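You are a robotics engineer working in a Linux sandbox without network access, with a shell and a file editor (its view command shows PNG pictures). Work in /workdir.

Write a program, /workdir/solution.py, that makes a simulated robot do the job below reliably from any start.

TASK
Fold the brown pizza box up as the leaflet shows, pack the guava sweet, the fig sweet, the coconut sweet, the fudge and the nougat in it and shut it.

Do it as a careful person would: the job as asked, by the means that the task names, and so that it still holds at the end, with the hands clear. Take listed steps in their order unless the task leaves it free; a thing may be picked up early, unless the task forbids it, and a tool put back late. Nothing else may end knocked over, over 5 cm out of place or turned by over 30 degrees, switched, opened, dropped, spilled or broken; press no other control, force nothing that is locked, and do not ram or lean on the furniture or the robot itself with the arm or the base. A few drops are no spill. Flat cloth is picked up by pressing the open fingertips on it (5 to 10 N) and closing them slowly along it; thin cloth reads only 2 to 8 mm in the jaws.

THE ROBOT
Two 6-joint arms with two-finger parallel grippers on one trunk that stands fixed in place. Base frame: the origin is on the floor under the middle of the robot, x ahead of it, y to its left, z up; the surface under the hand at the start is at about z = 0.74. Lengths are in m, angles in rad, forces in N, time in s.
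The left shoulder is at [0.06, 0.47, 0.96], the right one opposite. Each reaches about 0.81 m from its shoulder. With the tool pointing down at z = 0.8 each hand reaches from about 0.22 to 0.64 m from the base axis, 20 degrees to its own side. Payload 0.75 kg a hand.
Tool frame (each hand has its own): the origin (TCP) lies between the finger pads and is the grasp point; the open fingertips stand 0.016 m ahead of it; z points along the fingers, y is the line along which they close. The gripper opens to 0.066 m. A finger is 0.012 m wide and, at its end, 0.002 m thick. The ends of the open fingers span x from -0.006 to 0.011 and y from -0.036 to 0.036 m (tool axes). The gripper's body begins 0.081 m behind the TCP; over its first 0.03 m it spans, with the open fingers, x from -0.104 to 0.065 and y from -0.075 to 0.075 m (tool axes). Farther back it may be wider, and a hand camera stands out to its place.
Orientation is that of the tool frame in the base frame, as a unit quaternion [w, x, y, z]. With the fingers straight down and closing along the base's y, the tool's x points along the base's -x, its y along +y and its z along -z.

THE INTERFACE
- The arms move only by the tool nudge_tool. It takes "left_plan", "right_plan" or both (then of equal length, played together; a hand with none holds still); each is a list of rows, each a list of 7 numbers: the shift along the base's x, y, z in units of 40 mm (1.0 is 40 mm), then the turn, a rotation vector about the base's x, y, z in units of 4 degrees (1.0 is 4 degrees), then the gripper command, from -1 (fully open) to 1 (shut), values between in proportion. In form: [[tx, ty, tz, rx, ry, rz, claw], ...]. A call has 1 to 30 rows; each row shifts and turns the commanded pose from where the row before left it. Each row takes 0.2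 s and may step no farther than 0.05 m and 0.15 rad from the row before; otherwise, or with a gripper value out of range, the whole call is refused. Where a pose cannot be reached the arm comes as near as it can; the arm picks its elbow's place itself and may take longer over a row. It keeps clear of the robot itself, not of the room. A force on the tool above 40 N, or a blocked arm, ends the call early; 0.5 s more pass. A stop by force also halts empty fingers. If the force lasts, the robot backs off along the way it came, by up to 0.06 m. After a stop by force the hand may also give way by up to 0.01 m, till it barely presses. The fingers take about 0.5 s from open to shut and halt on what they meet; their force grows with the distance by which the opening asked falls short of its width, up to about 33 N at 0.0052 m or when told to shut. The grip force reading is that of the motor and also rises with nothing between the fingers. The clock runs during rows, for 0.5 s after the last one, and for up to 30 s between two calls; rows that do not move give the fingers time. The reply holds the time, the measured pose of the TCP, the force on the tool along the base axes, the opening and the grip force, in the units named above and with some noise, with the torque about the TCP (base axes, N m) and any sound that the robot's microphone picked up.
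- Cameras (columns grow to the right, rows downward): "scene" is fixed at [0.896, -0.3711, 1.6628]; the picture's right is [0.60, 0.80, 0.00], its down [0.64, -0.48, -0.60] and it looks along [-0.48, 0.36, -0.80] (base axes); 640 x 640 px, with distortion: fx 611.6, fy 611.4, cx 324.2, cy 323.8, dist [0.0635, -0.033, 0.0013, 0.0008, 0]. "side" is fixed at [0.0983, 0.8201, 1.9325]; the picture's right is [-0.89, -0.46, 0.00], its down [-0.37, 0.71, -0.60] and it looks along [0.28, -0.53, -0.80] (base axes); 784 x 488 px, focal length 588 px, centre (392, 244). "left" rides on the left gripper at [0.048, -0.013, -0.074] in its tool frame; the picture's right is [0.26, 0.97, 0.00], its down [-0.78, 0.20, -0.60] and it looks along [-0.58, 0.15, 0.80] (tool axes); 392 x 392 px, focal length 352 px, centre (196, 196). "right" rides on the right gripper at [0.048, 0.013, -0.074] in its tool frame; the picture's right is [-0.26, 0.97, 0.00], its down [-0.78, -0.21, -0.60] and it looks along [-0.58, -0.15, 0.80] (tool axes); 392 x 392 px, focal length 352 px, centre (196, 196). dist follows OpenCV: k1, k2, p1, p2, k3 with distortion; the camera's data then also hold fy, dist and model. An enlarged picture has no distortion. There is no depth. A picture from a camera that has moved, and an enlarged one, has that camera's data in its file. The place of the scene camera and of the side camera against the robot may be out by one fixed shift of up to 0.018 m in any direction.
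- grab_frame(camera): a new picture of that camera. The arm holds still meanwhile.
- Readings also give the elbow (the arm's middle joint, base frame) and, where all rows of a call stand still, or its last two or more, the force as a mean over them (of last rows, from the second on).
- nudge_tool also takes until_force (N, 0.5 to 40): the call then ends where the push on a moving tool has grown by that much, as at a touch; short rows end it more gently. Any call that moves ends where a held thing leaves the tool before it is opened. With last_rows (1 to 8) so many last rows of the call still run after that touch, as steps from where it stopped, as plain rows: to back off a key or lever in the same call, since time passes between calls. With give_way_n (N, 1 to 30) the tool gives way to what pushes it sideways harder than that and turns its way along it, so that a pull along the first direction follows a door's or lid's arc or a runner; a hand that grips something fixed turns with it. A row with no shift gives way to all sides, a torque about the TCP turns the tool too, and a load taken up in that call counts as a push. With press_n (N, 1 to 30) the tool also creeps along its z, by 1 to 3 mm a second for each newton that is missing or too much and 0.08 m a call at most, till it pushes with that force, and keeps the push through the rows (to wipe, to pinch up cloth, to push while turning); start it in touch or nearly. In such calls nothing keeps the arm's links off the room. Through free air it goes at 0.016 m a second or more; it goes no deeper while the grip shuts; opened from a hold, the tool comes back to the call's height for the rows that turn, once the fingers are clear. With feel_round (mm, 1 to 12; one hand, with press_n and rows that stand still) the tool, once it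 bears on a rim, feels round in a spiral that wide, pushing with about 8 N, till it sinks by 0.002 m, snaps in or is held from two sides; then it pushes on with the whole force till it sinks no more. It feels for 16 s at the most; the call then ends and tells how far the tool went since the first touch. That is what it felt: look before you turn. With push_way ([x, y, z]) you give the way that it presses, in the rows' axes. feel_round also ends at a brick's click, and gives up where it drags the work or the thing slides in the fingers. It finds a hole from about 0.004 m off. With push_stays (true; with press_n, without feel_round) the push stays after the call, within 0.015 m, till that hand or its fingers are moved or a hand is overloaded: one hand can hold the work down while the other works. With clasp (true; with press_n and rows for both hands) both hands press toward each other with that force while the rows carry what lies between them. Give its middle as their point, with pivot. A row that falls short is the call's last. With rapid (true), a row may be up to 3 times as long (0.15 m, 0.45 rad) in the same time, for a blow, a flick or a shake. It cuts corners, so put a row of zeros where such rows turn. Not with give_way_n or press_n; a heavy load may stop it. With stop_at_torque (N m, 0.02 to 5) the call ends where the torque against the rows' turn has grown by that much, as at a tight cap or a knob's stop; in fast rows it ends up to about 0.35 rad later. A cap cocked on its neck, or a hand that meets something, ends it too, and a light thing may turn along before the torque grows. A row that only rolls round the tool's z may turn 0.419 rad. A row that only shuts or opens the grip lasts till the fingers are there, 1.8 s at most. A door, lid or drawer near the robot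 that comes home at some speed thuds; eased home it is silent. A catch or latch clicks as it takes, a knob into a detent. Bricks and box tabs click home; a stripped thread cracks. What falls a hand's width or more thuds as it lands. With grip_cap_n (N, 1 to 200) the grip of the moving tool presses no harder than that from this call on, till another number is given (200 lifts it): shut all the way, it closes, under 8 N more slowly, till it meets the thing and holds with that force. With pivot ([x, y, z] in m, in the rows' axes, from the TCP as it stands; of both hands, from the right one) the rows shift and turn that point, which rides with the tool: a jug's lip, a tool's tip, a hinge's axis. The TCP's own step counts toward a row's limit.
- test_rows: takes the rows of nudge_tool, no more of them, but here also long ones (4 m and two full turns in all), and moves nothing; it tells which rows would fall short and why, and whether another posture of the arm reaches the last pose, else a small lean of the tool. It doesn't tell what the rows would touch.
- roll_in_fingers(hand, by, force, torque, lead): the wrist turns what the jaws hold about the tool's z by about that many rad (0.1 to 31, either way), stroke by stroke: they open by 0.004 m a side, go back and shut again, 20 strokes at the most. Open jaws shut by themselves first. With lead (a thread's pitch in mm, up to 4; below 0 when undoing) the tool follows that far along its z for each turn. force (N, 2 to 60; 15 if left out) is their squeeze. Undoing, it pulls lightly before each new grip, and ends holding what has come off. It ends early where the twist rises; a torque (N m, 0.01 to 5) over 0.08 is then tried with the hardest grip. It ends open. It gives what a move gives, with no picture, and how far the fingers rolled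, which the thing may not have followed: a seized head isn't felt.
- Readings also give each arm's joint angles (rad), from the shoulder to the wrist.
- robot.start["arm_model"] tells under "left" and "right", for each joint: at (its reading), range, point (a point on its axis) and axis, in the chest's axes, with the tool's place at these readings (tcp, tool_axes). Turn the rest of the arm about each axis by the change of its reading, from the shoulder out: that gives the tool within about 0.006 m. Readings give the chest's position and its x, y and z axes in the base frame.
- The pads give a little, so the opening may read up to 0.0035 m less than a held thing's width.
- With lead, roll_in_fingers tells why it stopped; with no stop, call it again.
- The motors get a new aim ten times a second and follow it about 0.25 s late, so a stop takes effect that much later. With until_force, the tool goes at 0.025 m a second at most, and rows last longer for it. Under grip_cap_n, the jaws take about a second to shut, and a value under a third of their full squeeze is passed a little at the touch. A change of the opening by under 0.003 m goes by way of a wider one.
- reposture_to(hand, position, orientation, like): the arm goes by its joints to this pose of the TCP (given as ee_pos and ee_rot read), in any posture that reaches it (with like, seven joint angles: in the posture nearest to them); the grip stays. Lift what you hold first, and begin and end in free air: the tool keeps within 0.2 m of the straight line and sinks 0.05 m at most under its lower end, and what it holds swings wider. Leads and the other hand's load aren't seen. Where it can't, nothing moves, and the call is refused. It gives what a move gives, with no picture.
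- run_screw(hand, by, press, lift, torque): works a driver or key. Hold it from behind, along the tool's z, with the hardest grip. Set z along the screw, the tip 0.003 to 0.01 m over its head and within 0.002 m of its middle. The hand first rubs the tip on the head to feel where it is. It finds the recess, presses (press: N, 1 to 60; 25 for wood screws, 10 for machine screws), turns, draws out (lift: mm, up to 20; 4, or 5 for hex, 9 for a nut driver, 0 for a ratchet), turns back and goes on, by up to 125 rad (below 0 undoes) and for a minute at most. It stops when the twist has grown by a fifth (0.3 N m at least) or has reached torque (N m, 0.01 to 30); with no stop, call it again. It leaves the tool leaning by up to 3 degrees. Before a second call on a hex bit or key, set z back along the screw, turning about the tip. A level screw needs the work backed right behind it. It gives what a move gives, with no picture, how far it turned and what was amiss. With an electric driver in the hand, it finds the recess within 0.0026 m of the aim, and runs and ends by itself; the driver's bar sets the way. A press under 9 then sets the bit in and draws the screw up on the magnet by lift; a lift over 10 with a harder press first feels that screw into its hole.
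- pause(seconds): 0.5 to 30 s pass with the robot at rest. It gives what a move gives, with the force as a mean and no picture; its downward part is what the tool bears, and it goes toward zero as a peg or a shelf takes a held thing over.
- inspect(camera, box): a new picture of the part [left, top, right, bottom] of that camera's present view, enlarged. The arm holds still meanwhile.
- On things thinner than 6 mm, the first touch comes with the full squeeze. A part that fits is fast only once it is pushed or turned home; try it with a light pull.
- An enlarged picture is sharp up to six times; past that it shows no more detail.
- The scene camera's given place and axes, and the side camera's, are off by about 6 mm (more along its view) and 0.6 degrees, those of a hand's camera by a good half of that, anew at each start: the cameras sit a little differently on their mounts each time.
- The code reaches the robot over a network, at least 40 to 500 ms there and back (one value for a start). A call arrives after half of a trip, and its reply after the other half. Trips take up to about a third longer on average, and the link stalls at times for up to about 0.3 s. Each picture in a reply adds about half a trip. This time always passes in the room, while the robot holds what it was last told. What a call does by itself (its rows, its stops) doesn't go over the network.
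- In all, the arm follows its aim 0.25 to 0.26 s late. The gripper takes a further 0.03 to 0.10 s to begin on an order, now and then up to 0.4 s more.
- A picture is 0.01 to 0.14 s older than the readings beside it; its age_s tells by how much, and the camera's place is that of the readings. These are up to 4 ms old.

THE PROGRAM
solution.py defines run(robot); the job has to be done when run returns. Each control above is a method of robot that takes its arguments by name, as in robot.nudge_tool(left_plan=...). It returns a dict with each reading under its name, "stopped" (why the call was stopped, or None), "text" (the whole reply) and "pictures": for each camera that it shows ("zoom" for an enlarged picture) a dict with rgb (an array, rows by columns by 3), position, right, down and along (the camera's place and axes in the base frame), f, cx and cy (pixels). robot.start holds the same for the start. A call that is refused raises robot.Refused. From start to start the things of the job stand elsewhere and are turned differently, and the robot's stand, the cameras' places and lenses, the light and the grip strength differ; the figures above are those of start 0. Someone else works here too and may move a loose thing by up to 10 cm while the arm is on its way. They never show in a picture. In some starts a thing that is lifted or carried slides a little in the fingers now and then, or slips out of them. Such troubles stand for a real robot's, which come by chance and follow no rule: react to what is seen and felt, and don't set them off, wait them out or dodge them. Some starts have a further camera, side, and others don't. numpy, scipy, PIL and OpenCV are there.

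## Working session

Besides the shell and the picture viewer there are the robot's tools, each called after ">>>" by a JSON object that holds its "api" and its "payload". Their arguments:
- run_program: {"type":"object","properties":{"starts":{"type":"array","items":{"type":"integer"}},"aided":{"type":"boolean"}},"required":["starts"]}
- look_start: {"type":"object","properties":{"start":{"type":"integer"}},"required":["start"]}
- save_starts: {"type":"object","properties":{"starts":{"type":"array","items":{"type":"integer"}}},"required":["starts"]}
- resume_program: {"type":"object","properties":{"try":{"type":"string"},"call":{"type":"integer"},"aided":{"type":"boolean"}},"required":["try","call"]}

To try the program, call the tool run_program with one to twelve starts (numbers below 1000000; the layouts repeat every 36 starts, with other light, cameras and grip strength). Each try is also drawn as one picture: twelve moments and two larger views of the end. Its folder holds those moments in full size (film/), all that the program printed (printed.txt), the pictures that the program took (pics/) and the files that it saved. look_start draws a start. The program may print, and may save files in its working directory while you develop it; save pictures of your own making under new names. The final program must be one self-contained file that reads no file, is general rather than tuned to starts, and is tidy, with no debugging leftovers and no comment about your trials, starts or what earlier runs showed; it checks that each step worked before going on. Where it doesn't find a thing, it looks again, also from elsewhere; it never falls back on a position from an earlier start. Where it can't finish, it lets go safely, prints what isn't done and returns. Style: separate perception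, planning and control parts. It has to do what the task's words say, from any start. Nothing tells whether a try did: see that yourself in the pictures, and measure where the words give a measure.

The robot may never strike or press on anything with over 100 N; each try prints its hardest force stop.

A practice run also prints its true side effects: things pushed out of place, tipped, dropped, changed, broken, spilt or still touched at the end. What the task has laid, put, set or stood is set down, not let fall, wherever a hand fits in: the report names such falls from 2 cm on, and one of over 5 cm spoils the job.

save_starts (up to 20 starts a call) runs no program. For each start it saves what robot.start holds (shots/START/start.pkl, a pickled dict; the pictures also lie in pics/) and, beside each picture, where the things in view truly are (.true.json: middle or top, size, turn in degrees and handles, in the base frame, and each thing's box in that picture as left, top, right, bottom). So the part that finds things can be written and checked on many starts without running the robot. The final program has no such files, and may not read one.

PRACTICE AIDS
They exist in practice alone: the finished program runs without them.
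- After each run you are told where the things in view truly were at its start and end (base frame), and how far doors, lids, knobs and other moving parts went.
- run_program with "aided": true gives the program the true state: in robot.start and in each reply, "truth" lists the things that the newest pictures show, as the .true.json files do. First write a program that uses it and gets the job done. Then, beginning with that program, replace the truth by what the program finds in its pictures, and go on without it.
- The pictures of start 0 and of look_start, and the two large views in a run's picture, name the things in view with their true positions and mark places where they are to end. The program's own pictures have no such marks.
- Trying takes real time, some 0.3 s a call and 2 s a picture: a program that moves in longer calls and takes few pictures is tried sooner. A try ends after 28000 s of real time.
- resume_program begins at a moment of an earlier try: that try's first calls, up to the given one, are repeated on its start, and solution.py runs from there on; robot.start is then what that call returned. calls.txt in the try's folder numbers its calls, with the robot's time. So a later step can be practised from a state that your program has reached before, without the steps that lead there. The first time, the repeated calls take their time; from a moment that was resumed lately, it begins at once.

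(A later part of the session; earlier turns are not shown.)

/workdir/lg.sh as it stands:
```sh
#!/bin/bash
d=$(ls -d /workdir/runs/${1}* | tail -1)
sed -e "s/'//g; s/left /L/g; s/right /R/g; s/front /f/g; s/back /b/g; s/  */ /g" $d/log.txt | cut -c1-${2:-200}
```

```bash
cd /workdir; cat src/e_control.py; cat exp/dev.py exp/watch.py exp/e21.py exp/e24.py
```

```text
# ---------------------------------------------------------------- control


class Setback(Exception):
    """A move did not go as planned; the step may be tried again."""


class Slip(Setback):
    """The jaws have lost what they pressed on."""


class Overload(Setback):
    """A hand was stopped by force."""


class Short(Setback):
    """A hand cannot get to where it was sent."""


class Unfinished(Exception):
    """The job cannot be taken any further."""


class Arm:
    """Turns poses into rows, allowing for the joints' errors, friction, sag and softness."""

    FRICTION = np.array([2.5, 16.5, 8.0, 2.5, 4.0, 3.5]) / 1000
    SAG = np.array([0, 2.8, 1.4, 0, 0, 0]) / 1000
    STIFFNESS = np.array([140.0, 210, 230, 60, 110, 30])

    def __init__(self, name, start):
        self.name = name
        self.kinematics = Kinematics(start['arm_model'][name], np.array(start['chest position'], float))
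        self.calibration = Calibration(self.kinematics)
        self.friction = self.FRICTION.copy()
        self.read(start)
        self.restart(self.q - self.SAG * self.kinematics.weight_torques(self.q), OPEN)

    def read(self, reply):
        self.q = self.kinematics.solve(np.array(reply[self.name + '_ee_pos']), from_quat(reply[self.name + '_ee_rot']),
                                       np.array(reply[self.name + '_joint angles'])[JOINTS])[0]
        self.opening, self.grip = reply[self.name + '_finger_gap'], reply[self.name + '_finger_force']
        self.force = np.array(reply.get(self.name + '_mean force', reply[self.name + '_ft_force']))

    def restart(self, commanded, gap):
        """Takes the place where the arm stands as its goal, with these joint angles commanded."""
        self.command, self.aim, self.goal = self.kinematics.pose(commanded), self.q.copy(), self.pose().but(gap=gap)
        self.heading, self.came, self.bias = np.zeros(6), np.zeros(6), np.zeros(6)

    def pose(self):
        p, R = self.kinematics.pose(self.q + self.calibration.joint_errors(self.q))
        return Pose(p + R @ TIP, R, self.opening)

    def joints_along(self, path):
        """The readings at which the hand truly is at each pose, or None if one is out of reach."""
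        q, joints = self.aim + self.calibration.joint_errors(self.aim), []
        for pose in path:
            q, miss = self.kinematics.solve(*pose.tool(), q)
            if miss > 0.001:
                return None
            joints.append(q - self.calibration.joint_errors(q))
        return joints

    def travel(self, start, end, step=0.04):
        """A straight path between two poses on which the hand turns the way its joints allow."""
        first, last = (self.kinematics.reach(*pose.tool())[0] for pose in (start, end))
        count = 1 + int(max(np.linalg.norm(end.tip - start.tip) / step, np.linalg.norm((last - first)[3:]) / 0.14,
                            np.linalg.norm(turn_of(end.axes @ start.axes.T)) / 0.12))
        path = []
        for u in np.arange(1, count) / count:
            pose = Pose(start.tip + (end.tip - start.tip) * u, self.kinematics.pose(first + (last - first) * u)[1],
                        start.gap + (end.gap - start.gap) * u)
            path.append(self.nearest(pose, 0.59))
        return path + [end]

    def nearest(self, pose, reach=0.56):
        """The pose, drawn towards the shoulder until the arm reaches it with something to spare."""
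        wrist = pose.tip - pose.axes[:, 2] * WRIST - SHOULDERS[self.name]
        return pose.but(tip=pose.tip - unit(wrist * [1, 1, 0]) * max(np.linalg.norm(wrist) - reach, 0))

    def drawn_in(self, pose):
        """A far pose brought nearer along a line from the shoulder, with the fingers pointing less far out."""
        out, by = unit((pose.tip - SHOULDERS[self.name]) * [1, 1, 0]), max(pose.tip[0] - 0.52, 0)
        tilt = np.clip(np.arcsin(pose.axes[:, 2] @ out), 0, 3 * by)
        return pose.but(tip=pose.tip - out * by, axes=turn(cross(UP, out) * tilt) @ pose.axes)

    def way_to(self, pose, height):
        """A path that goes up to a height above the table, across, and down to a pose, and keeps away from the far side."""
        ends = [each.raised(max(0, TABLE + height - each.tip[2])) for each in (self.goal, pose)]
        first, last = map(self.drawn_in, ends) if np.linalg.norm(ends[1].tip - ends[0].tip) > 0.15 else ends
        up = [self.goal.raised(0)] * bool(self.goal.push.any()) + [ends[0]] + [first] * bool(first.tip[0] < ends[0].tip[0])
        down = [ends[1]] * bool(last.tip[0] < ends[1].tip[0]) + [pose]
        return through(self.goal, up, 0.04) + self.travel(first, last) + through(last, down, 0.04)

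    def rows(self, path, joints):
        rows = []
        for pose, q in zip(path, joints):
            self.heading = np.clip(self.heading + (q - self.aim) / 0.0015, -1, 1)
            self.aim, self.goal = q, pose
            rows += self.rows_to_aim()
        return rows

    def rows_to_aim(self):
        p, R, points, axes = self.kinematics.chain(self.aim)
        torques = np.cross(axes, p + R @ (TIP + [0, self.goal.finger, 0]) - points) @ self.goal.push
        p, R = self.kinematics.pose(self.aim - self.SAG * self.kinematics.weight_torques(self.aim)
                                    + self.friction * self.heading + self.bias + torques / self.STIFFNESS)
        shift, w = p - self.command[0], turn_of(R @ self.command[1].T)
        self.command = p, R
        count = 1 + int(max(np.linalg.norm(shift) / 0.049, np.linalg.norm(w) / 0.148))
        claw = np.clip(1 - 2 * self.goal.gap / OPEN, -1, 1)
        return [[float(v) for v in np.r_[shift / count / 0.04, w / count / (4 * DEG), claw]]] * count

    def rest(self):
        """Rows that take the allowance for friction away again, so that the joints do not creep on."""
        self.came, self.heading = self.heading, np.zeros(6)
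        return self.rows_to_aim()

    def learn(self):
        """Learns from where the arm has come to rest in free air; tells whether it is close to its goal."""
        error = self.aim - self.q
        off = np.abs(error) > np.array([0.7, 0.8, 1.2, 4, 3, 4]) / 1000
        lesson = error * off * (np.abs(self.came) > 0.9)
        self.bias += 0.6 * lesson
        self.friction = np.clip(self.friction + 0.3 * lesson * self.came, 0.5 * self.FRICTION, 1.4 * self.FRICTION)
        close = np.linalg.norm(self.goal.tip - self.pose().tip) < 0.0015 and np.abs(error).max() < 0.012
        self.heading = np.sign(error) * off * (not close)
        return close


class Hands:
    """Moves the two arms and takes their pictures."""

    def __init__(self, robot):
        self.robot, self.heard = robot, ''
        self.arms = {name: Arm(name, robot.start) for name in ('left', 'right')}

    def take(self, reply):
        for arm in self.arms.values():
            arm.read(reply)
        self.heard += reply['text']
        if 'held thing' in (reply['stopped'] or ''):
            for arm in self.arms.values():
                arm.command = arm.kinematics.pose(arm.q)
            raise Slip(reply['stopped'])
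        if reply['stopped'] or 'out of reach' in reply['text']:
            for arm in self.arms.values():
                arm.restart(arm.q, arm.goal.gap)
            raise Overload(reply['stopped']) if reply['stopped'] else Short('a hand fell short')

    def regain(self, rise, keep=None):
        """Lifts both hands off what they touch and makes their commanded poses known again; one may keep its grip."""
        for arm in self.arms.values():
            arm.restart(arm.kinematics.solve(*arm.command, arm.q)[0], arm.goal.gap)
        for _ in range(3):
            try:
                gaps = {arm: 0.0 if arm is keep else min(arm.opening + 0.004, OPEN) for arm in self.arms.values()}
                self.play({arm: through(arm.goal.but(gap=gap), [arm.nearest(arm.goal.raised(rise), REACH).but(gap=gap)], 0.012)
                           for arm, gap in gaps.items()})
                for arm in self.arms.values():
                    p, R = arm.command
                    self.take(self.robot.reposture_to(hand=arm.name, position=p.tolist(), orientation=to_quat(R),
                                                      like=np.insert(arm.q, 2, 0).tolist()))
                return
            except (Setback, self.robot.Refused):
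                rise /= 2
        raise Setback('the hands are stuck')

    def send(self, plans, **options):
        count = max(len(rows) for rows in plans.values())
        plans = {arm.name + '_plan': rows + [[0.0] * 6 + rows[-1][6:]] * (count - len(rows)) for arm, rows in plans.items()}
        for first in range(0, count, 30):
            self.take(self.robot.nudge_tool(**{key: rows[first:first + 30] for key, rows in plans.items()}, **options))

    def play(self, paths, wait=2, **options):
        """Runs a path of poses for each of these arms at the same time."""
        joints, plans = {arm: arm.joints_along(path) for arm, path in paths.items()}, {}
        if None in joints.values():
            raise Short('out of reach')
        for arm, path in paths.items():
            rows = arm.rows(path, joints[arm]) or arm.rows_to_aim()
            plans[arm] = rows + ([[0.0] * 6 + rows[-1][6:]] * wait + arm.rest() if wait else [])
        self.send(plans, **options)

    def persist(self, arm, path, **options):
        """Runs a path, and goes on from where it stopped if card shifts between the jaws."""
        paths = {arm: path}
        for _ in range(4):
            try:
                return self.play(paths, wait=0, **options)
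            except Slip as slip:
                arm.aim, done = arm.q.copy(), int(re.search(r'row (\d+)', str(slip)).group(1))
                path = path[min(done, len(path) - 1):]
                paths = {**{other: [] for other in self.arms.values()}, arm: path}

    def move(self, arm, *poses, step=0.025, **options):
        self.play({arm: through(arm.goal, poses, step)}, **options)

    def go(self, poses, height=0.085, **options):
        """Takes each of these arms to its pose, over whatever is lower than the height."""
        self.play({arm: arm.way_to(pose, height) for arm, pose in poses.items()}, **options)

    def settle(self, arm):
        for _ in range(2):
            if arm.learn():
                return
            self.play({arm: []})

    def view(self, arm):
        reply = self.robot.grab_frame(camera=arm.name)
        return HandView(reply['pictures'][arm.name], arm.calibration, arm.q, arm.opening)


import pickle, copy, re
SEEN=set()
FAKE=False
LOG=open('log.txt','w')
def log(*a):
    print(*a,file=LOG); LOG.flush()
np.set_printoptions(precision=1,suppress=True,linewidth=200)
def freeze(o,memo):
    if id(o) in memo: return memo[id(o)]
    if isinstance(o,Spy): return ('SPY',)
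    if isinstance(o,np.ndarray) and o.size>50000: return o
    if type(o).__module__==Spy.__module__ and hasattr(o,'__dict__'):
        r=memo[id(o)]={'CLASS':type(o).__name__}; r.update({k:freeze(v,memo) for k,v in vars(o).items()}); return r
    if isinstance(o,dict): return {k:freeze(v,memo) for k,v in o.items()}
    if isinstance(o,(list,tuple)): return type(o)(freeze(v,memo) for v in o)
    return copy.deepcopy(o)
def thaw(o,memo,spy):
    if id(o) in memo: return memo[id(o)]
    if isinstance(o,tuple) and len(o)==1 and isinstance(o[0],str) and o[0]=='SPY': return spy
    if isinstance(o,dict) and 'CLASS' in o:
        c=globals()[o['CLASS']]; r=memo[id(o)]=c.__new__(c); r.__dict__.update({k:thaw(v,memo,spy) for k,v in o.items() if k!='CLASS'}); return r
    if isinstance(o,dict): return {k:thaw(v,memo,spy) for k,v in o.items()}
    if isinstance(o,(list,tuple)): return type(o)(thaw(v,memo,spy) for v in o)
    return o
class Spy:
    """counts calls, keeps truth and pictures"""
    def __init__(s,robot):
        s.robot=robot; s.start=robot.start; s.Refused=robot.Refused; s.n=0; s.truth={}; s.fresh={}; s.states={}; s.shots=[]; s.r=robot.start; s.note(robot.start)
        s.cams={k:{a:b for a,b in v.items() if a!='rgb'} for k,v in robot.start.get('pictures',{}).items()}
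    def note(s,r):
        for t in r.get('truth',[]): s.truth[t['name'].replace('brown pizza ','').replace('box ','')]=t
    def __getattr__(s,name):
        def call(**kw):
            r=getattr(s.robot,name)(**kw); s.n+=1; s.note(r)
            if 'left_ee_pos' in r: s.r=r
            for l in r['text'].split('\n'):
                if l.strip() and not l.startswith(('time:','left_','right_','chest ','left joints','right joints')) and name!='test_rows':
                    key=re.sub(r'[-\d.]+','',l)[:60]
                    if not FAKE and any(w in l for w in('sound','click','thud','hear','fell','reach')) or (key not in SEEN and not any(w in l for w in('taken','times; it','stopped in','stops so'))): log('  TEXT #%d'%s.n,l[:200])
                    SEEN.add(key)
            if r.get('stopped'): log('  STOP #%d'%s.n,r['stopped'][11:85])
            if r.get('pictures'): s.shots.append(dict(n=s.n,reply={k:v for k,v in s.r.items() if k not in('pictures','truth','text')},pics={k:dict(v,rgb=cv2.imencode('.png',v['rgb'])[1]) for k,v in r['pictures'].items()},truth=dict(s.truth)))
            return r
        return call
    def tell(s,tag=''):
        b=s.truth.get('box',{'centre':[0,0,0]}); r=s.r
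        log(tag,'#%d'%s.n,'t%.0f'%r['time'],np.array(b.get('centre'))*1000,b.get('yaw'),b.get('tilt') or '',{k:v['now'] for k,v in s.truth.items() if abs(v.get('now',0))>1.5},
            'F',*[np.array(r[h+'_ft_force']) for h in('left','right')],'gap %.1f %.1f'%(r['left_finger_gap']*1000,r['right_finger_gap']*1000))
    def zoom(s,X,half=0.13,cam='scene'):
        p=s.cams[cam]; d=np.array(X)-p['position']; z=d@p['along']
        u=p['cx']+p['f']*(d@p['right'])/z; v=p['cy']+p['f']*(d@p['down'])/z; h=p['f']*half/z
        s.inspect(camera=cam,box=[int(u-h),int(v-h),int(u+h),int(v+h)])
    def mark(s,tag,job):
        s.states[s.n]=dict(job=freeze(job,{}),truth=dict(s.truth),cams=s.cams); log('MARK',tag,s.n)
    def resume(s,run,n):
        st=pickle.load(open('/workdir/runs/%s/state.pkl'%run,'rb'))[n]; s.n=n; s.truth=st['truth']; s.cams=st['cams']; return thaw(st['job'],{},s)
    def save(s):
        pickle.dump(s.states,open('state.pkl','wb')); pickle.dump(s.shots,open('shots.pkl','wb'))
def run(robot):
    global SPY
    SPY=Spy(robot)
    try: main(SPY)
    finally: SPY.save()


def ang(name): return SPY.truth.get(name,{'now':0})['now']
def angs(*names): return '/'.join('%.0f'%ang(n) for n in names)
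def short(n): return ''.join(w[0] for w in n.split()).upper() if ' ' in n else n
OFFSET=np.zeros(2)
def box_line(j):
    T=SPY.truth.get('box'); b=j.box
    if T is None or FAKE: return 'at %.0f,%.0f,%.0f'%(b['x']*1000,b['y']*1000,b['yaw']/DEG)
    e=(np.array([b['x'],b['y']])-T['centre'][:2]-OFFSET)*1000
    return 'at %.0f,%.0f,%.0f err %.0f,%.0f,%.0f'%(b['x']*1000,b['y']*1000,b['yaw']/DEG,*e,(b['yaw']/DEG-T['yaw']+180)%360-180)
def hinges(j,names): return ' '.join('%s %.0f(%.0f)'%(short(n),j.box[n]/DEG,ang(n)) for n in names)
def wrap(cls,name,after):
    f=getattr(cls,name)
    def g(s,*a,**k):
        r=f(s,*a,**k); after(s,r,*a,**k); return r
    setattr(cls,name,g)
def stamp(): return '#%d t%.0f'%(SPY.n,SPY.r['time'])
def keep(j,tag,n):
    for sh in [x for x in SPY.shots if set(x['pics'])&{'left','right'}][-n:]: sh.update(box=j.box.values,prior=j.box.values,tag=tag,cal={k:a.calibration.values for k,a in j.arms.items()})
_view=Hands.view
def view(s,arm):
    v=_view(s,arm); global LAST; LAST=(LAST+[v])[-2:]
    if JOB.box is not None: keep(JOB,'view',1)
    return v
LAST=[]; Hands.view=view
def after_overview(j,r,step,choices=()):
    if SPY.r['time']>LIMIT: raise Unfinished('too long')
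    if isinstance(step,ShutLid): lid_line(j,'seen')
    keep(j,'overview',2); log(' ov',stamp(),box_line(j),'sh%.2f'%share(LAST,j.box),hinges(j,dict.fromkeys(n for w in choices for n in w[0])))
def after_look(j,r,arm,choices=(),higher=0):
    keep(j,'look',2 if higher else 1)
    if choices: log('  look',hinges(j,dict.fromkeys(n for w in choices for n in w[0])))
def sweet_line(s):
    T=SPY.truth.get(s.name); t='%s %.0f,%.0f,%.0f h%.0f'%(s.name[:3],*s.foot[:2]*1000,s.yaw/DEG%180,s.size[2]*1000)
    return t+(' err %.0f,%.0f,%.0f'%(*(s.foot[:2]-T['centre'][:2]-OFFSET)*1000,(s.yaw/DEG-T['yaw']+90)%180-90) if T and not FAKE else '')
def after_survey(j,r):
    global OFFSET
    log('SURVEY',stamp(),box_line(j))
    if 'box' in SPY.truth: OFFSET=np.array([j.box['x'],j.box['y']])-SPY.truth['box']['centre'][:2]
    log('  ',' | '.join(map(sweet_line,j.sweets.values()))); SPY.mark('survey',j)
wrap(Job,'overview',after_overview); wrap(Job,'look',after_look); wrap(Job,'survey',after_survey)
wrap(Job,'perform',lambda j,r,steps: (SPY.mark(type(steps[0]).__name__[:4]+' '+steps[0].name,j)))
wrap(Job,'pack',lambda j,r,steps: SPY.mark('packed',j))
wrap(Job,'drag',lambda j,r,goal,**k: log(' drag to',box_line(j)))
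wrap(Job,'sight',lambda j,g,name: log(' sight',stamp(),sweet_line(j.sweets[name]),g.hand[0],g.across,g.tilt,'flip'*g.flip))
wrap(Job,'carry',lambda j,r,name,g,p: log(' put',sweet_line(j.sweets[name]),'unseen' if j.sweets[name] is p else 'off %.0f'%(np.linalg.norm(j.sweets[name].foot-p.foot)*1000)))
wrap(Job,'search',lambda j,r,name: log(' searched',sweet_line(j.sweets[name])))
wrap(Job,'roll_front',lambda j,r,s: log(' rolled',angs(*FRONT)))
def attempt(s,work):
    try: work(); return True
    except Setback as e:
        import traceback; log(' SETBACK',stamp(),str(e)[:60],[f.name for f in traceback.extract_tb(e.__traceback__)][2:-2])
        if FAKE and not isinstance(e,Slip): SPY.bad=getattr(SPY,'__dict__').get('bad',0)+1
        s.hands.regain(0.04); return False
Job.attempt=attempt
def guarded(f):
    def main(robot):
        try: f(robot)
        except Exception as e:
            import traceback; log('CRASH',repr(e)[:200],[(f.name,f.lineno) for f in traceback.extract_tb(e.__traceback__)][-5:])
            if FAKE: raise
    return main
def resume(robot,run,n):
    global JOB,OFFSET
    JOB=j=robot.resume(run,n); j.arms=j.hands.arms; T=robot.truth.get('box')
    if T: OFFSET=np.array([j.box['x'],j.box['y']])-T['centre'][:2]
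    return j
LIMIT=1450
def lid_line(j,tag):
    if FAKE: return
    SPY.zoom(j.box.point(0,20,50),0.2); T=SPY.truth
    log('  LID',tag,stamp(),angs('back wall','lid','lid flap','left lid wing','right lid wing'),'lid@',j.box.local(np.array(T['lid']['centre'])+np.r_[OFFSET,0]).round()[1:],box_line(j),'fl%.0f'%(j.box['lid flap']/DEG))
for n in('swing_lid','tuck_flap','press_lid','lift_lid','hold_ajar'): wrap(Job,n,lambda j,r,s,n=n: lid_line(j,n[:5]))
_play=Hands.play
def play(s,paths,*a,**k):
    _play(s,paths,*a,**k)
    import sys; f=sys._getframe(1); names=(f.f_code.co_name,f.f_back.f_code.co_name)
    if not FAKE and 'tuck_flap' in names and names[0] not in('settle',): log('   tuck',SPY.n,angs('back wall','lid','lid flap'),'y%.0f'%(JOB.box.local(np.array(SPY.truth['box']['centre'])+np.r_[OFFSET,0])[1]),*[JOB.box.local(x.pose().tip).round()[1:] for x in paths])
Hands.play=play
def auto(robot,cands):
    cam=list(robot.start['pictures'])[0]; p=np.array(robot.start['pictures'][cam]['position'])
    for run,n in cands:
        for s in pickle.load(open('/workdir/runs/%s/shots.pkl'%run,'rb')):
            if s['n']==n and cam in s['pics'] and np.abs(np.array(s['pics'][cam]['position'])-p).max()<1e-3: log('RESUME',run,n); return run,resume(robot,run,n)
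    if FAKE: return cands[0][0],resume(robot,*cands[0])
def tips(a):
    p=a.pose(); return [JOB.box.local(p.tip+p.axes[:,1]*f*p.gap/2).round(1) for f in(-1,1)]
TRACE={}
_send=Hands.send
def send(s,plans,**k):
    import traceback
    names=[f.name for f in traceback.extract_stack()]; hit=[n for n in TRACE if n in names and 'settle' not in names and 'go' not in names and 'hold' not in names]
    try: _send(s,plans,**k)
    finally:
        if hit and not FAKE:
            T=SPY.truth['box']; d=JOB.box.local(np.array(T['centre'])+np.r_[OFFSET,0])[:2].round(1)
            for a in list(plans)[-1:]: log('   ',SPY.n,angs(*TRACE[hit[0]]),'d',d,'g%.1f'%(a.opening*1000),'f%.0f'%a.grip,*tips(a),'F',(a.force@turn(UP*JOB.box['yaw'])).round())
Hands.send=send
_tuck_path=tuck_path
def tuck_path(box,hand):
    log('   ajar',box_line(JOB),hinges(JOB,('back wall','lid','lid flap')),'sh%.2f'%share(LAST[-1:],box)); keep(JOB,'ajar',1); return _tuck_path(box,hand)
_rolling=Pinch.rolling
def rolling(s,gap,last,push):
    if not FAKE: log('   roll F%.0f push %.0f'%(max(np.linalg.norm(a.force) for a in JOB.arms.values()),push))
    return _rolling(s,gap,last,push)
Pinch.rolling=rolling
@guarded
def main(robot):
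    global JOB
    JOB=Job(robot)
    try: JOB.run()
    except (Unfinished,Setback) as e: log('STOPPED',repr(e))
    JOB.clear_hands(); log('END',stamp(),JOB.left_to_do)
@guarded
def main(robot):
    run,j=auto(robot,[('040_start53',176)])
    TRACE['roll_front']=FRONT+('left side','right side'); TRACE['true_wall']=('left side','right side')
    steps=leaflet(j.box)[6:]+[Pack(),ShutLid(j.box)]
    for i in range(SKIP,3): j.perform(steps[i:])
    log('END',stamp())
SKIP=2
```

```bash
cd /workdir; ./lg.sh 042 170 | cut -c1-170 | head -90
```

```text
RESUME 040_start53 176
 181 0/1/-0/92/87 d [1.1 1.8] g65.7 f0 [ -0.5 -133.5 3.4] [ -0. -199.1 0.3] F [-1. 1. 25.]
 182 -0/1/0/92/87 d [-0. -1.1] g57.4 f8 [ -1.2 -141.7 2.8] [ -0.4 -199.1 0.3] F [ 2. -4. 32.]
 183 -0/2/1/92/87 d [-0. -1.1] g57.4 f9 [ -1. -141.2 2.6] [ -0.1 -198.6 2.6] F [ 5. -12. 27.]
 roll F30 push 24
 184 -0/13/28/92/87 d [-0. -1.1] g52.8 f12 [ -1.1 -143.3 2.9] [ -0.3 -188.4 30.4] F [ 7. -16. 31.]
 185 -0/0/8/92/87 d [-0.7 5.9] g57.4 f0 [ -2.1 -134.1 22.9] [ -2. -183.6 51.9] F [-5. 6. -3.]
 186 -0/0/8/92/87 d [-0.7 5.9] g66.1 f0 [ -2. -132.1 49.4] [ -2.1 -198.1 45.8] F [-2. 1. -1.]
 look IW 8(8)
 look IW 6(8)
 196 36/1/24/92/87 d [ 0.1 -2.1] g0.0 f25 [ -0.1 -166.4 47.1] [ -0.1 -166.4 47.1] F [-1. 1. 4.]
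 197 36/1/24/92/87 d [ 0.1 -2.1] g32.3 f0 [ -0.2 -175.5 30.3] [ -0.4 -201. 10.5] F [-3. 1. -2.]
 STOP #199 row 6 (Lhand): the force on the tool passed its limit at 40 N (the rea
 199 91/60/44/91/87 d [ 0.1 -2.1] g32.7 f1 [ -7.6 -66.9 46. ] [ -7.8 -99.4 42.4] F [-2. 2. 7.]
 SETBACK #199 t448 stopped in row 6 (Lhand): the force on the tool passed i [fold_front, g, roll_front, persist, play, play, send]
 ov #205 t457 at 395,-5,182 err 0,2,1 sh0.61 FW 50(51) WT 35(32) IW 18(24)
 ov #208 t462 at 395,-5,182 err 0,1,1 sh0.61 LS 90(91)
 213 91/87 d [-0.1 5.3] g48.3 f0 [-70.4 -40. 42. ] [-118.7 -40. 42.1] F [ 6. -6. -1.]
 216 87/87 d [-0.1 5.3] g29.6 f0 [-79.9 -41.2 39.4] [-109.5 -41.3 39.4] F [ 0. -1. -1.]
 217 87/87 d [-0.1 5.3] g29.6 f0 [-78. -42.4 78.3] [-107.6 -42.5 78.3] F [ 1. -1. -4.]
 ov #220 t487 at 395,-5,182 err 1,0,1 sh0.63 LS 86(87)
MARK True Lside 220
 ov #223 t490 at 395,-5,182 err 1,1,1 sh0.60 RS 84(87)
MARK True Rside 223
 229 76/9/103/87/92 d [-6.9 0.8] g41.0 f33 [ -4.4 -65.9 21.8] [ -3.3 -106.9 21.7] F [ 14. -19. 25.]
 230 75/8/104/87/91 d [-6.9 0.8] g41.0 f32 [ -4.4 -66.1 22.3] [ -3.5 -107.1 21.3] F [-3. 7. 10.]
 231 75/8/104/87/91 d [-6.9 0.8] g41.0 f32 [ -4.4 -66.4 22.3] [ -3.5 -107.4 21.3] F [-4. 7. 5.]
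 232 51/20/59/92/87 d [-6.9 0.8] g66.1 f0 [ 0. -104.3 114.1] [ -0.1 -160.4 79.1] F [-5. 4. -4.]
 rolled 51/20/59
 ov #235 t524 at 397,-7,181 err -0,1,1 sh0.57 FW 51(51) WT 54(20) IW 20(59)
 ov #238 t528 at 397,-7,181 err -0,0,1 sh0.69 LS 91(92)
 244 92/87 d [-1.2 5.8] g47.9 f0 [-70.3 -40.2 41.1] [-118.2 -40.3 41.2] F [-7. 6. -0.]
 245 88/87 d [-1.2 5.8] g30.0 f0 [-79.6 -39.6 41.8] [-109.6 -39.6 42. ] F [-2. 3. -0.]
 246 88/87 d [-1.2 5.8] g30.0 f0 [-77.1 -41.3 75.4] [-107.1 -41.4 75.4] F [ 0. -1. -3.]
 ov #249 t550 at 397,-7,181 err -0,1,1 sh0.65 LS 87(88)
MARK True Lside 249
 ov #252 t554 at 397,-7,181 err -0,1,1 sh0.67 RS 84(87)
MARK True Rside 252
 258 86/44/103/88/89 d [-3.9 1.5] g32.3 f1 [ 3.1 -66.6 3.4] [ 3.3 -98.9 3.5] F [ 5. -6. 2.]
 259 90/30/131/88/89 d [-3.9 1.5] g20.1 f31 [ 3.9 -76.8 1.4] [ 4. -96.9 1.3] F [-10. 18. -4.]
 260 90/32/128/88/89 d [-2.9 1.5] g30.8 f3 [ 4.3 -75.5 2.5] [ 4.2 -106.3 2.6] F [ -2. 7. -11.]
 261 48/23/65/90/87 d [-2.9 1.5] g65.7 f0 [ -0.5 -104.4 114.2] [ -0.5 -160.2 79.4] F [-6. 4. -4.]
 rolled 48/23/65
 ov #264 t588 at 397,-6,181 err -0,1,1 sh0.60 FW 49(48) WT 55(23) IW 35(65)
 ov #267 t591 at 397,-7,181 err -0,1,1 sh0.61 LS 89(90)
 273 90/87 d [0. 5.6] g47.9 f0 [-70. -40.4 39.5] [-117.9 -40.2 39.4] F [ 6. -5. -1.]
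 274 86/87 d [0. 5.6] g30.4 f0 [-80. -38.7 41.4] [-110.4 -38.7 41.3] F [ 1. -1. -1.]
 275 86/87 d [0. 5.6] g30.4 f0 [-79.5 -39.5 79.5] [-109.9 -39.4 79.5] F [ 0. 0. -3.]
 ov #278 t614 at 396,-6,181 err -0,1,1 sh0.62 LS 85(86)
MARK True Lside 278
 ov #281 t618 at 397,-7,181 err -0,1,1 sh0.62 RS 85(87)
MARK True Rside 281
 287 86/37/107/86/89 d [-0.6 -1.9] g32.3 f2 [ -0.8 -70.1 2.1] [ -0.8 -102.4 2.5] F [ 4. -9. 4.]
 288 90/29/131/86/89 d [ 0.4 -3. ] g20.1 f33 [ 1.1 -81.3 1.3] [ 1.1 -101.4 1.3] F [-10. 13. -3.]
 289 88/32/119/86/89 d [ 2.3 -4. ] g30.8 f3 [ 3.2 -76.2 4.1] [ 3.2 -107. 4.2] F [-0. 5. -7.]
 290 52/26/75/89/87 d [ 2.3 -4. ] g65.7 f0 [ 0.3 -102.1 116. ] [ -0. -157.8 81. ] F [-5. 4. -3.]
 rolled 52/26/75
 ov #293 t652 at 395,-6,181 err -0,-0,0 sh0.54 FW 52(52) WT 52(26) IW 63(75)
 ov #296 t658 at 396,-5,181 err 0,0,0 sh0.56 LS 88(89)
MARK True Lside 296
 ov #299 t661 at 396,-6,181 err 0,-0,0 sh0.55 RS 85(87)
MARK True Rside 299
 SETBACK #302 t670 the box is not where it was [fold_front, g, roll_front]
 ov #308 t677 at 396,-6,181 err 0,1,1 sh0.58 FW 52(51) WT 55(26) IW 35(75)
 ov #311 t681 at 396,-6,181 err 0,1,1 sh0.59 LS 88(89)
MARK True Lside 311
 ov #314 t684 at 396,-5,181 err 0,1,1 sh0.59 RS 84(87)
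MARK True Rside 314
 320 87/37/110/89/89 d [-3. 0.5] g31.9 f1 [ 2.4 -68. 2.1] [ 2.3 -99.9 2.3] F [ 6. -5. 2.]
 321 90/29/132/89/89 d [-3. 0.5] g20.1 f32 [ 3.1 -78. 1.3] [ 3. -98.1 1.3] F [-8. 16. -3.]
 322 90/31/129/89/90 d [-2. -0.5] g31.2 f3 [ 4.5 -77.4 2.6] [ 4.3 -108.6 2.8] F [ -2. 7. -11.]
 323 48/22/67/90/87 d [-2. -0.5] g65.4 f0 [ 0.5 -105.3 115.2] [ 0.4 -160.8 80.6] F [-5. 4. -3.]
 rolled 48/22/67
 ov #326 t719 at 394,-5,181 err 0,1,0 sh0.58 FW 49(48) WT 55(22) IW 35(67)
 ov #329 t722 at 394,-5,181 err 0,1,0 sh0.61 LS 89(90)
 335 90/87 d [-0. 4.4] g48.3 f0 [-72.2 -38.6 39.7] [-120.5 -38.6 39.9] F [-4. 5. -1.]
 338 87/87 d [-0. 4.4] g30.4 f0 [-80. -41.3 38. ] [-110.4 -41.3 38.1] F [ 1. -0. -1.]
 339 87/87 d [-0. 4.4] g30.4 f0 [-81.7 -39. 82.1] [-112.1 -39.1 82.2] F [-3. 3. -3.]
 ov #342 t748 at 394,-5,181 err 0,0,0 sh0.62 LS 86(87)
MARK True Lside 342
 ov #345 t752 at 394,-5,181 err 0,1,0 sh0.62 RS 84(87)
MARK True Rside 345
 351 78/12/97/87/87 d [ 0.3 -1.2] g38.0 f18 [ -1. -68.4 3. ] [ -1. -106.4 3.8] F [ 5. -10. 3.]
 352 69/14/103/87/87 d [ 0.3 -1.2] g37.2 f31 [ -0.6 -76.3 1.4] [ -0.6 -113.5 1.6] F [-9. 12. -7.]
 353 68/14/104/87/87 d [ 1.3 -2.2] g37.2 f30 [ 0.5 -77.2 3.6] [ 0.6 -114.4 4. ] F [ -1. 3. -11.]
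 354 51/21/76/89/87 d [ 1.3 -2.2] g65.7 f0 [ -0.3 -105.4 116.6] [ -0.8 -161.1 81.8] F [-5. 4. -4.]
 rolled 51/21/76
 ov #357 t787 at 393,-5,181 err -0,1,0 sh0.57 FW 51(51) WT 56(21) IW 36(76)
CRASH Unfinished(the fwall did not stay in place) [(main, 2264), (main, 2318), (g, 2221), (perform, 1684)]
```

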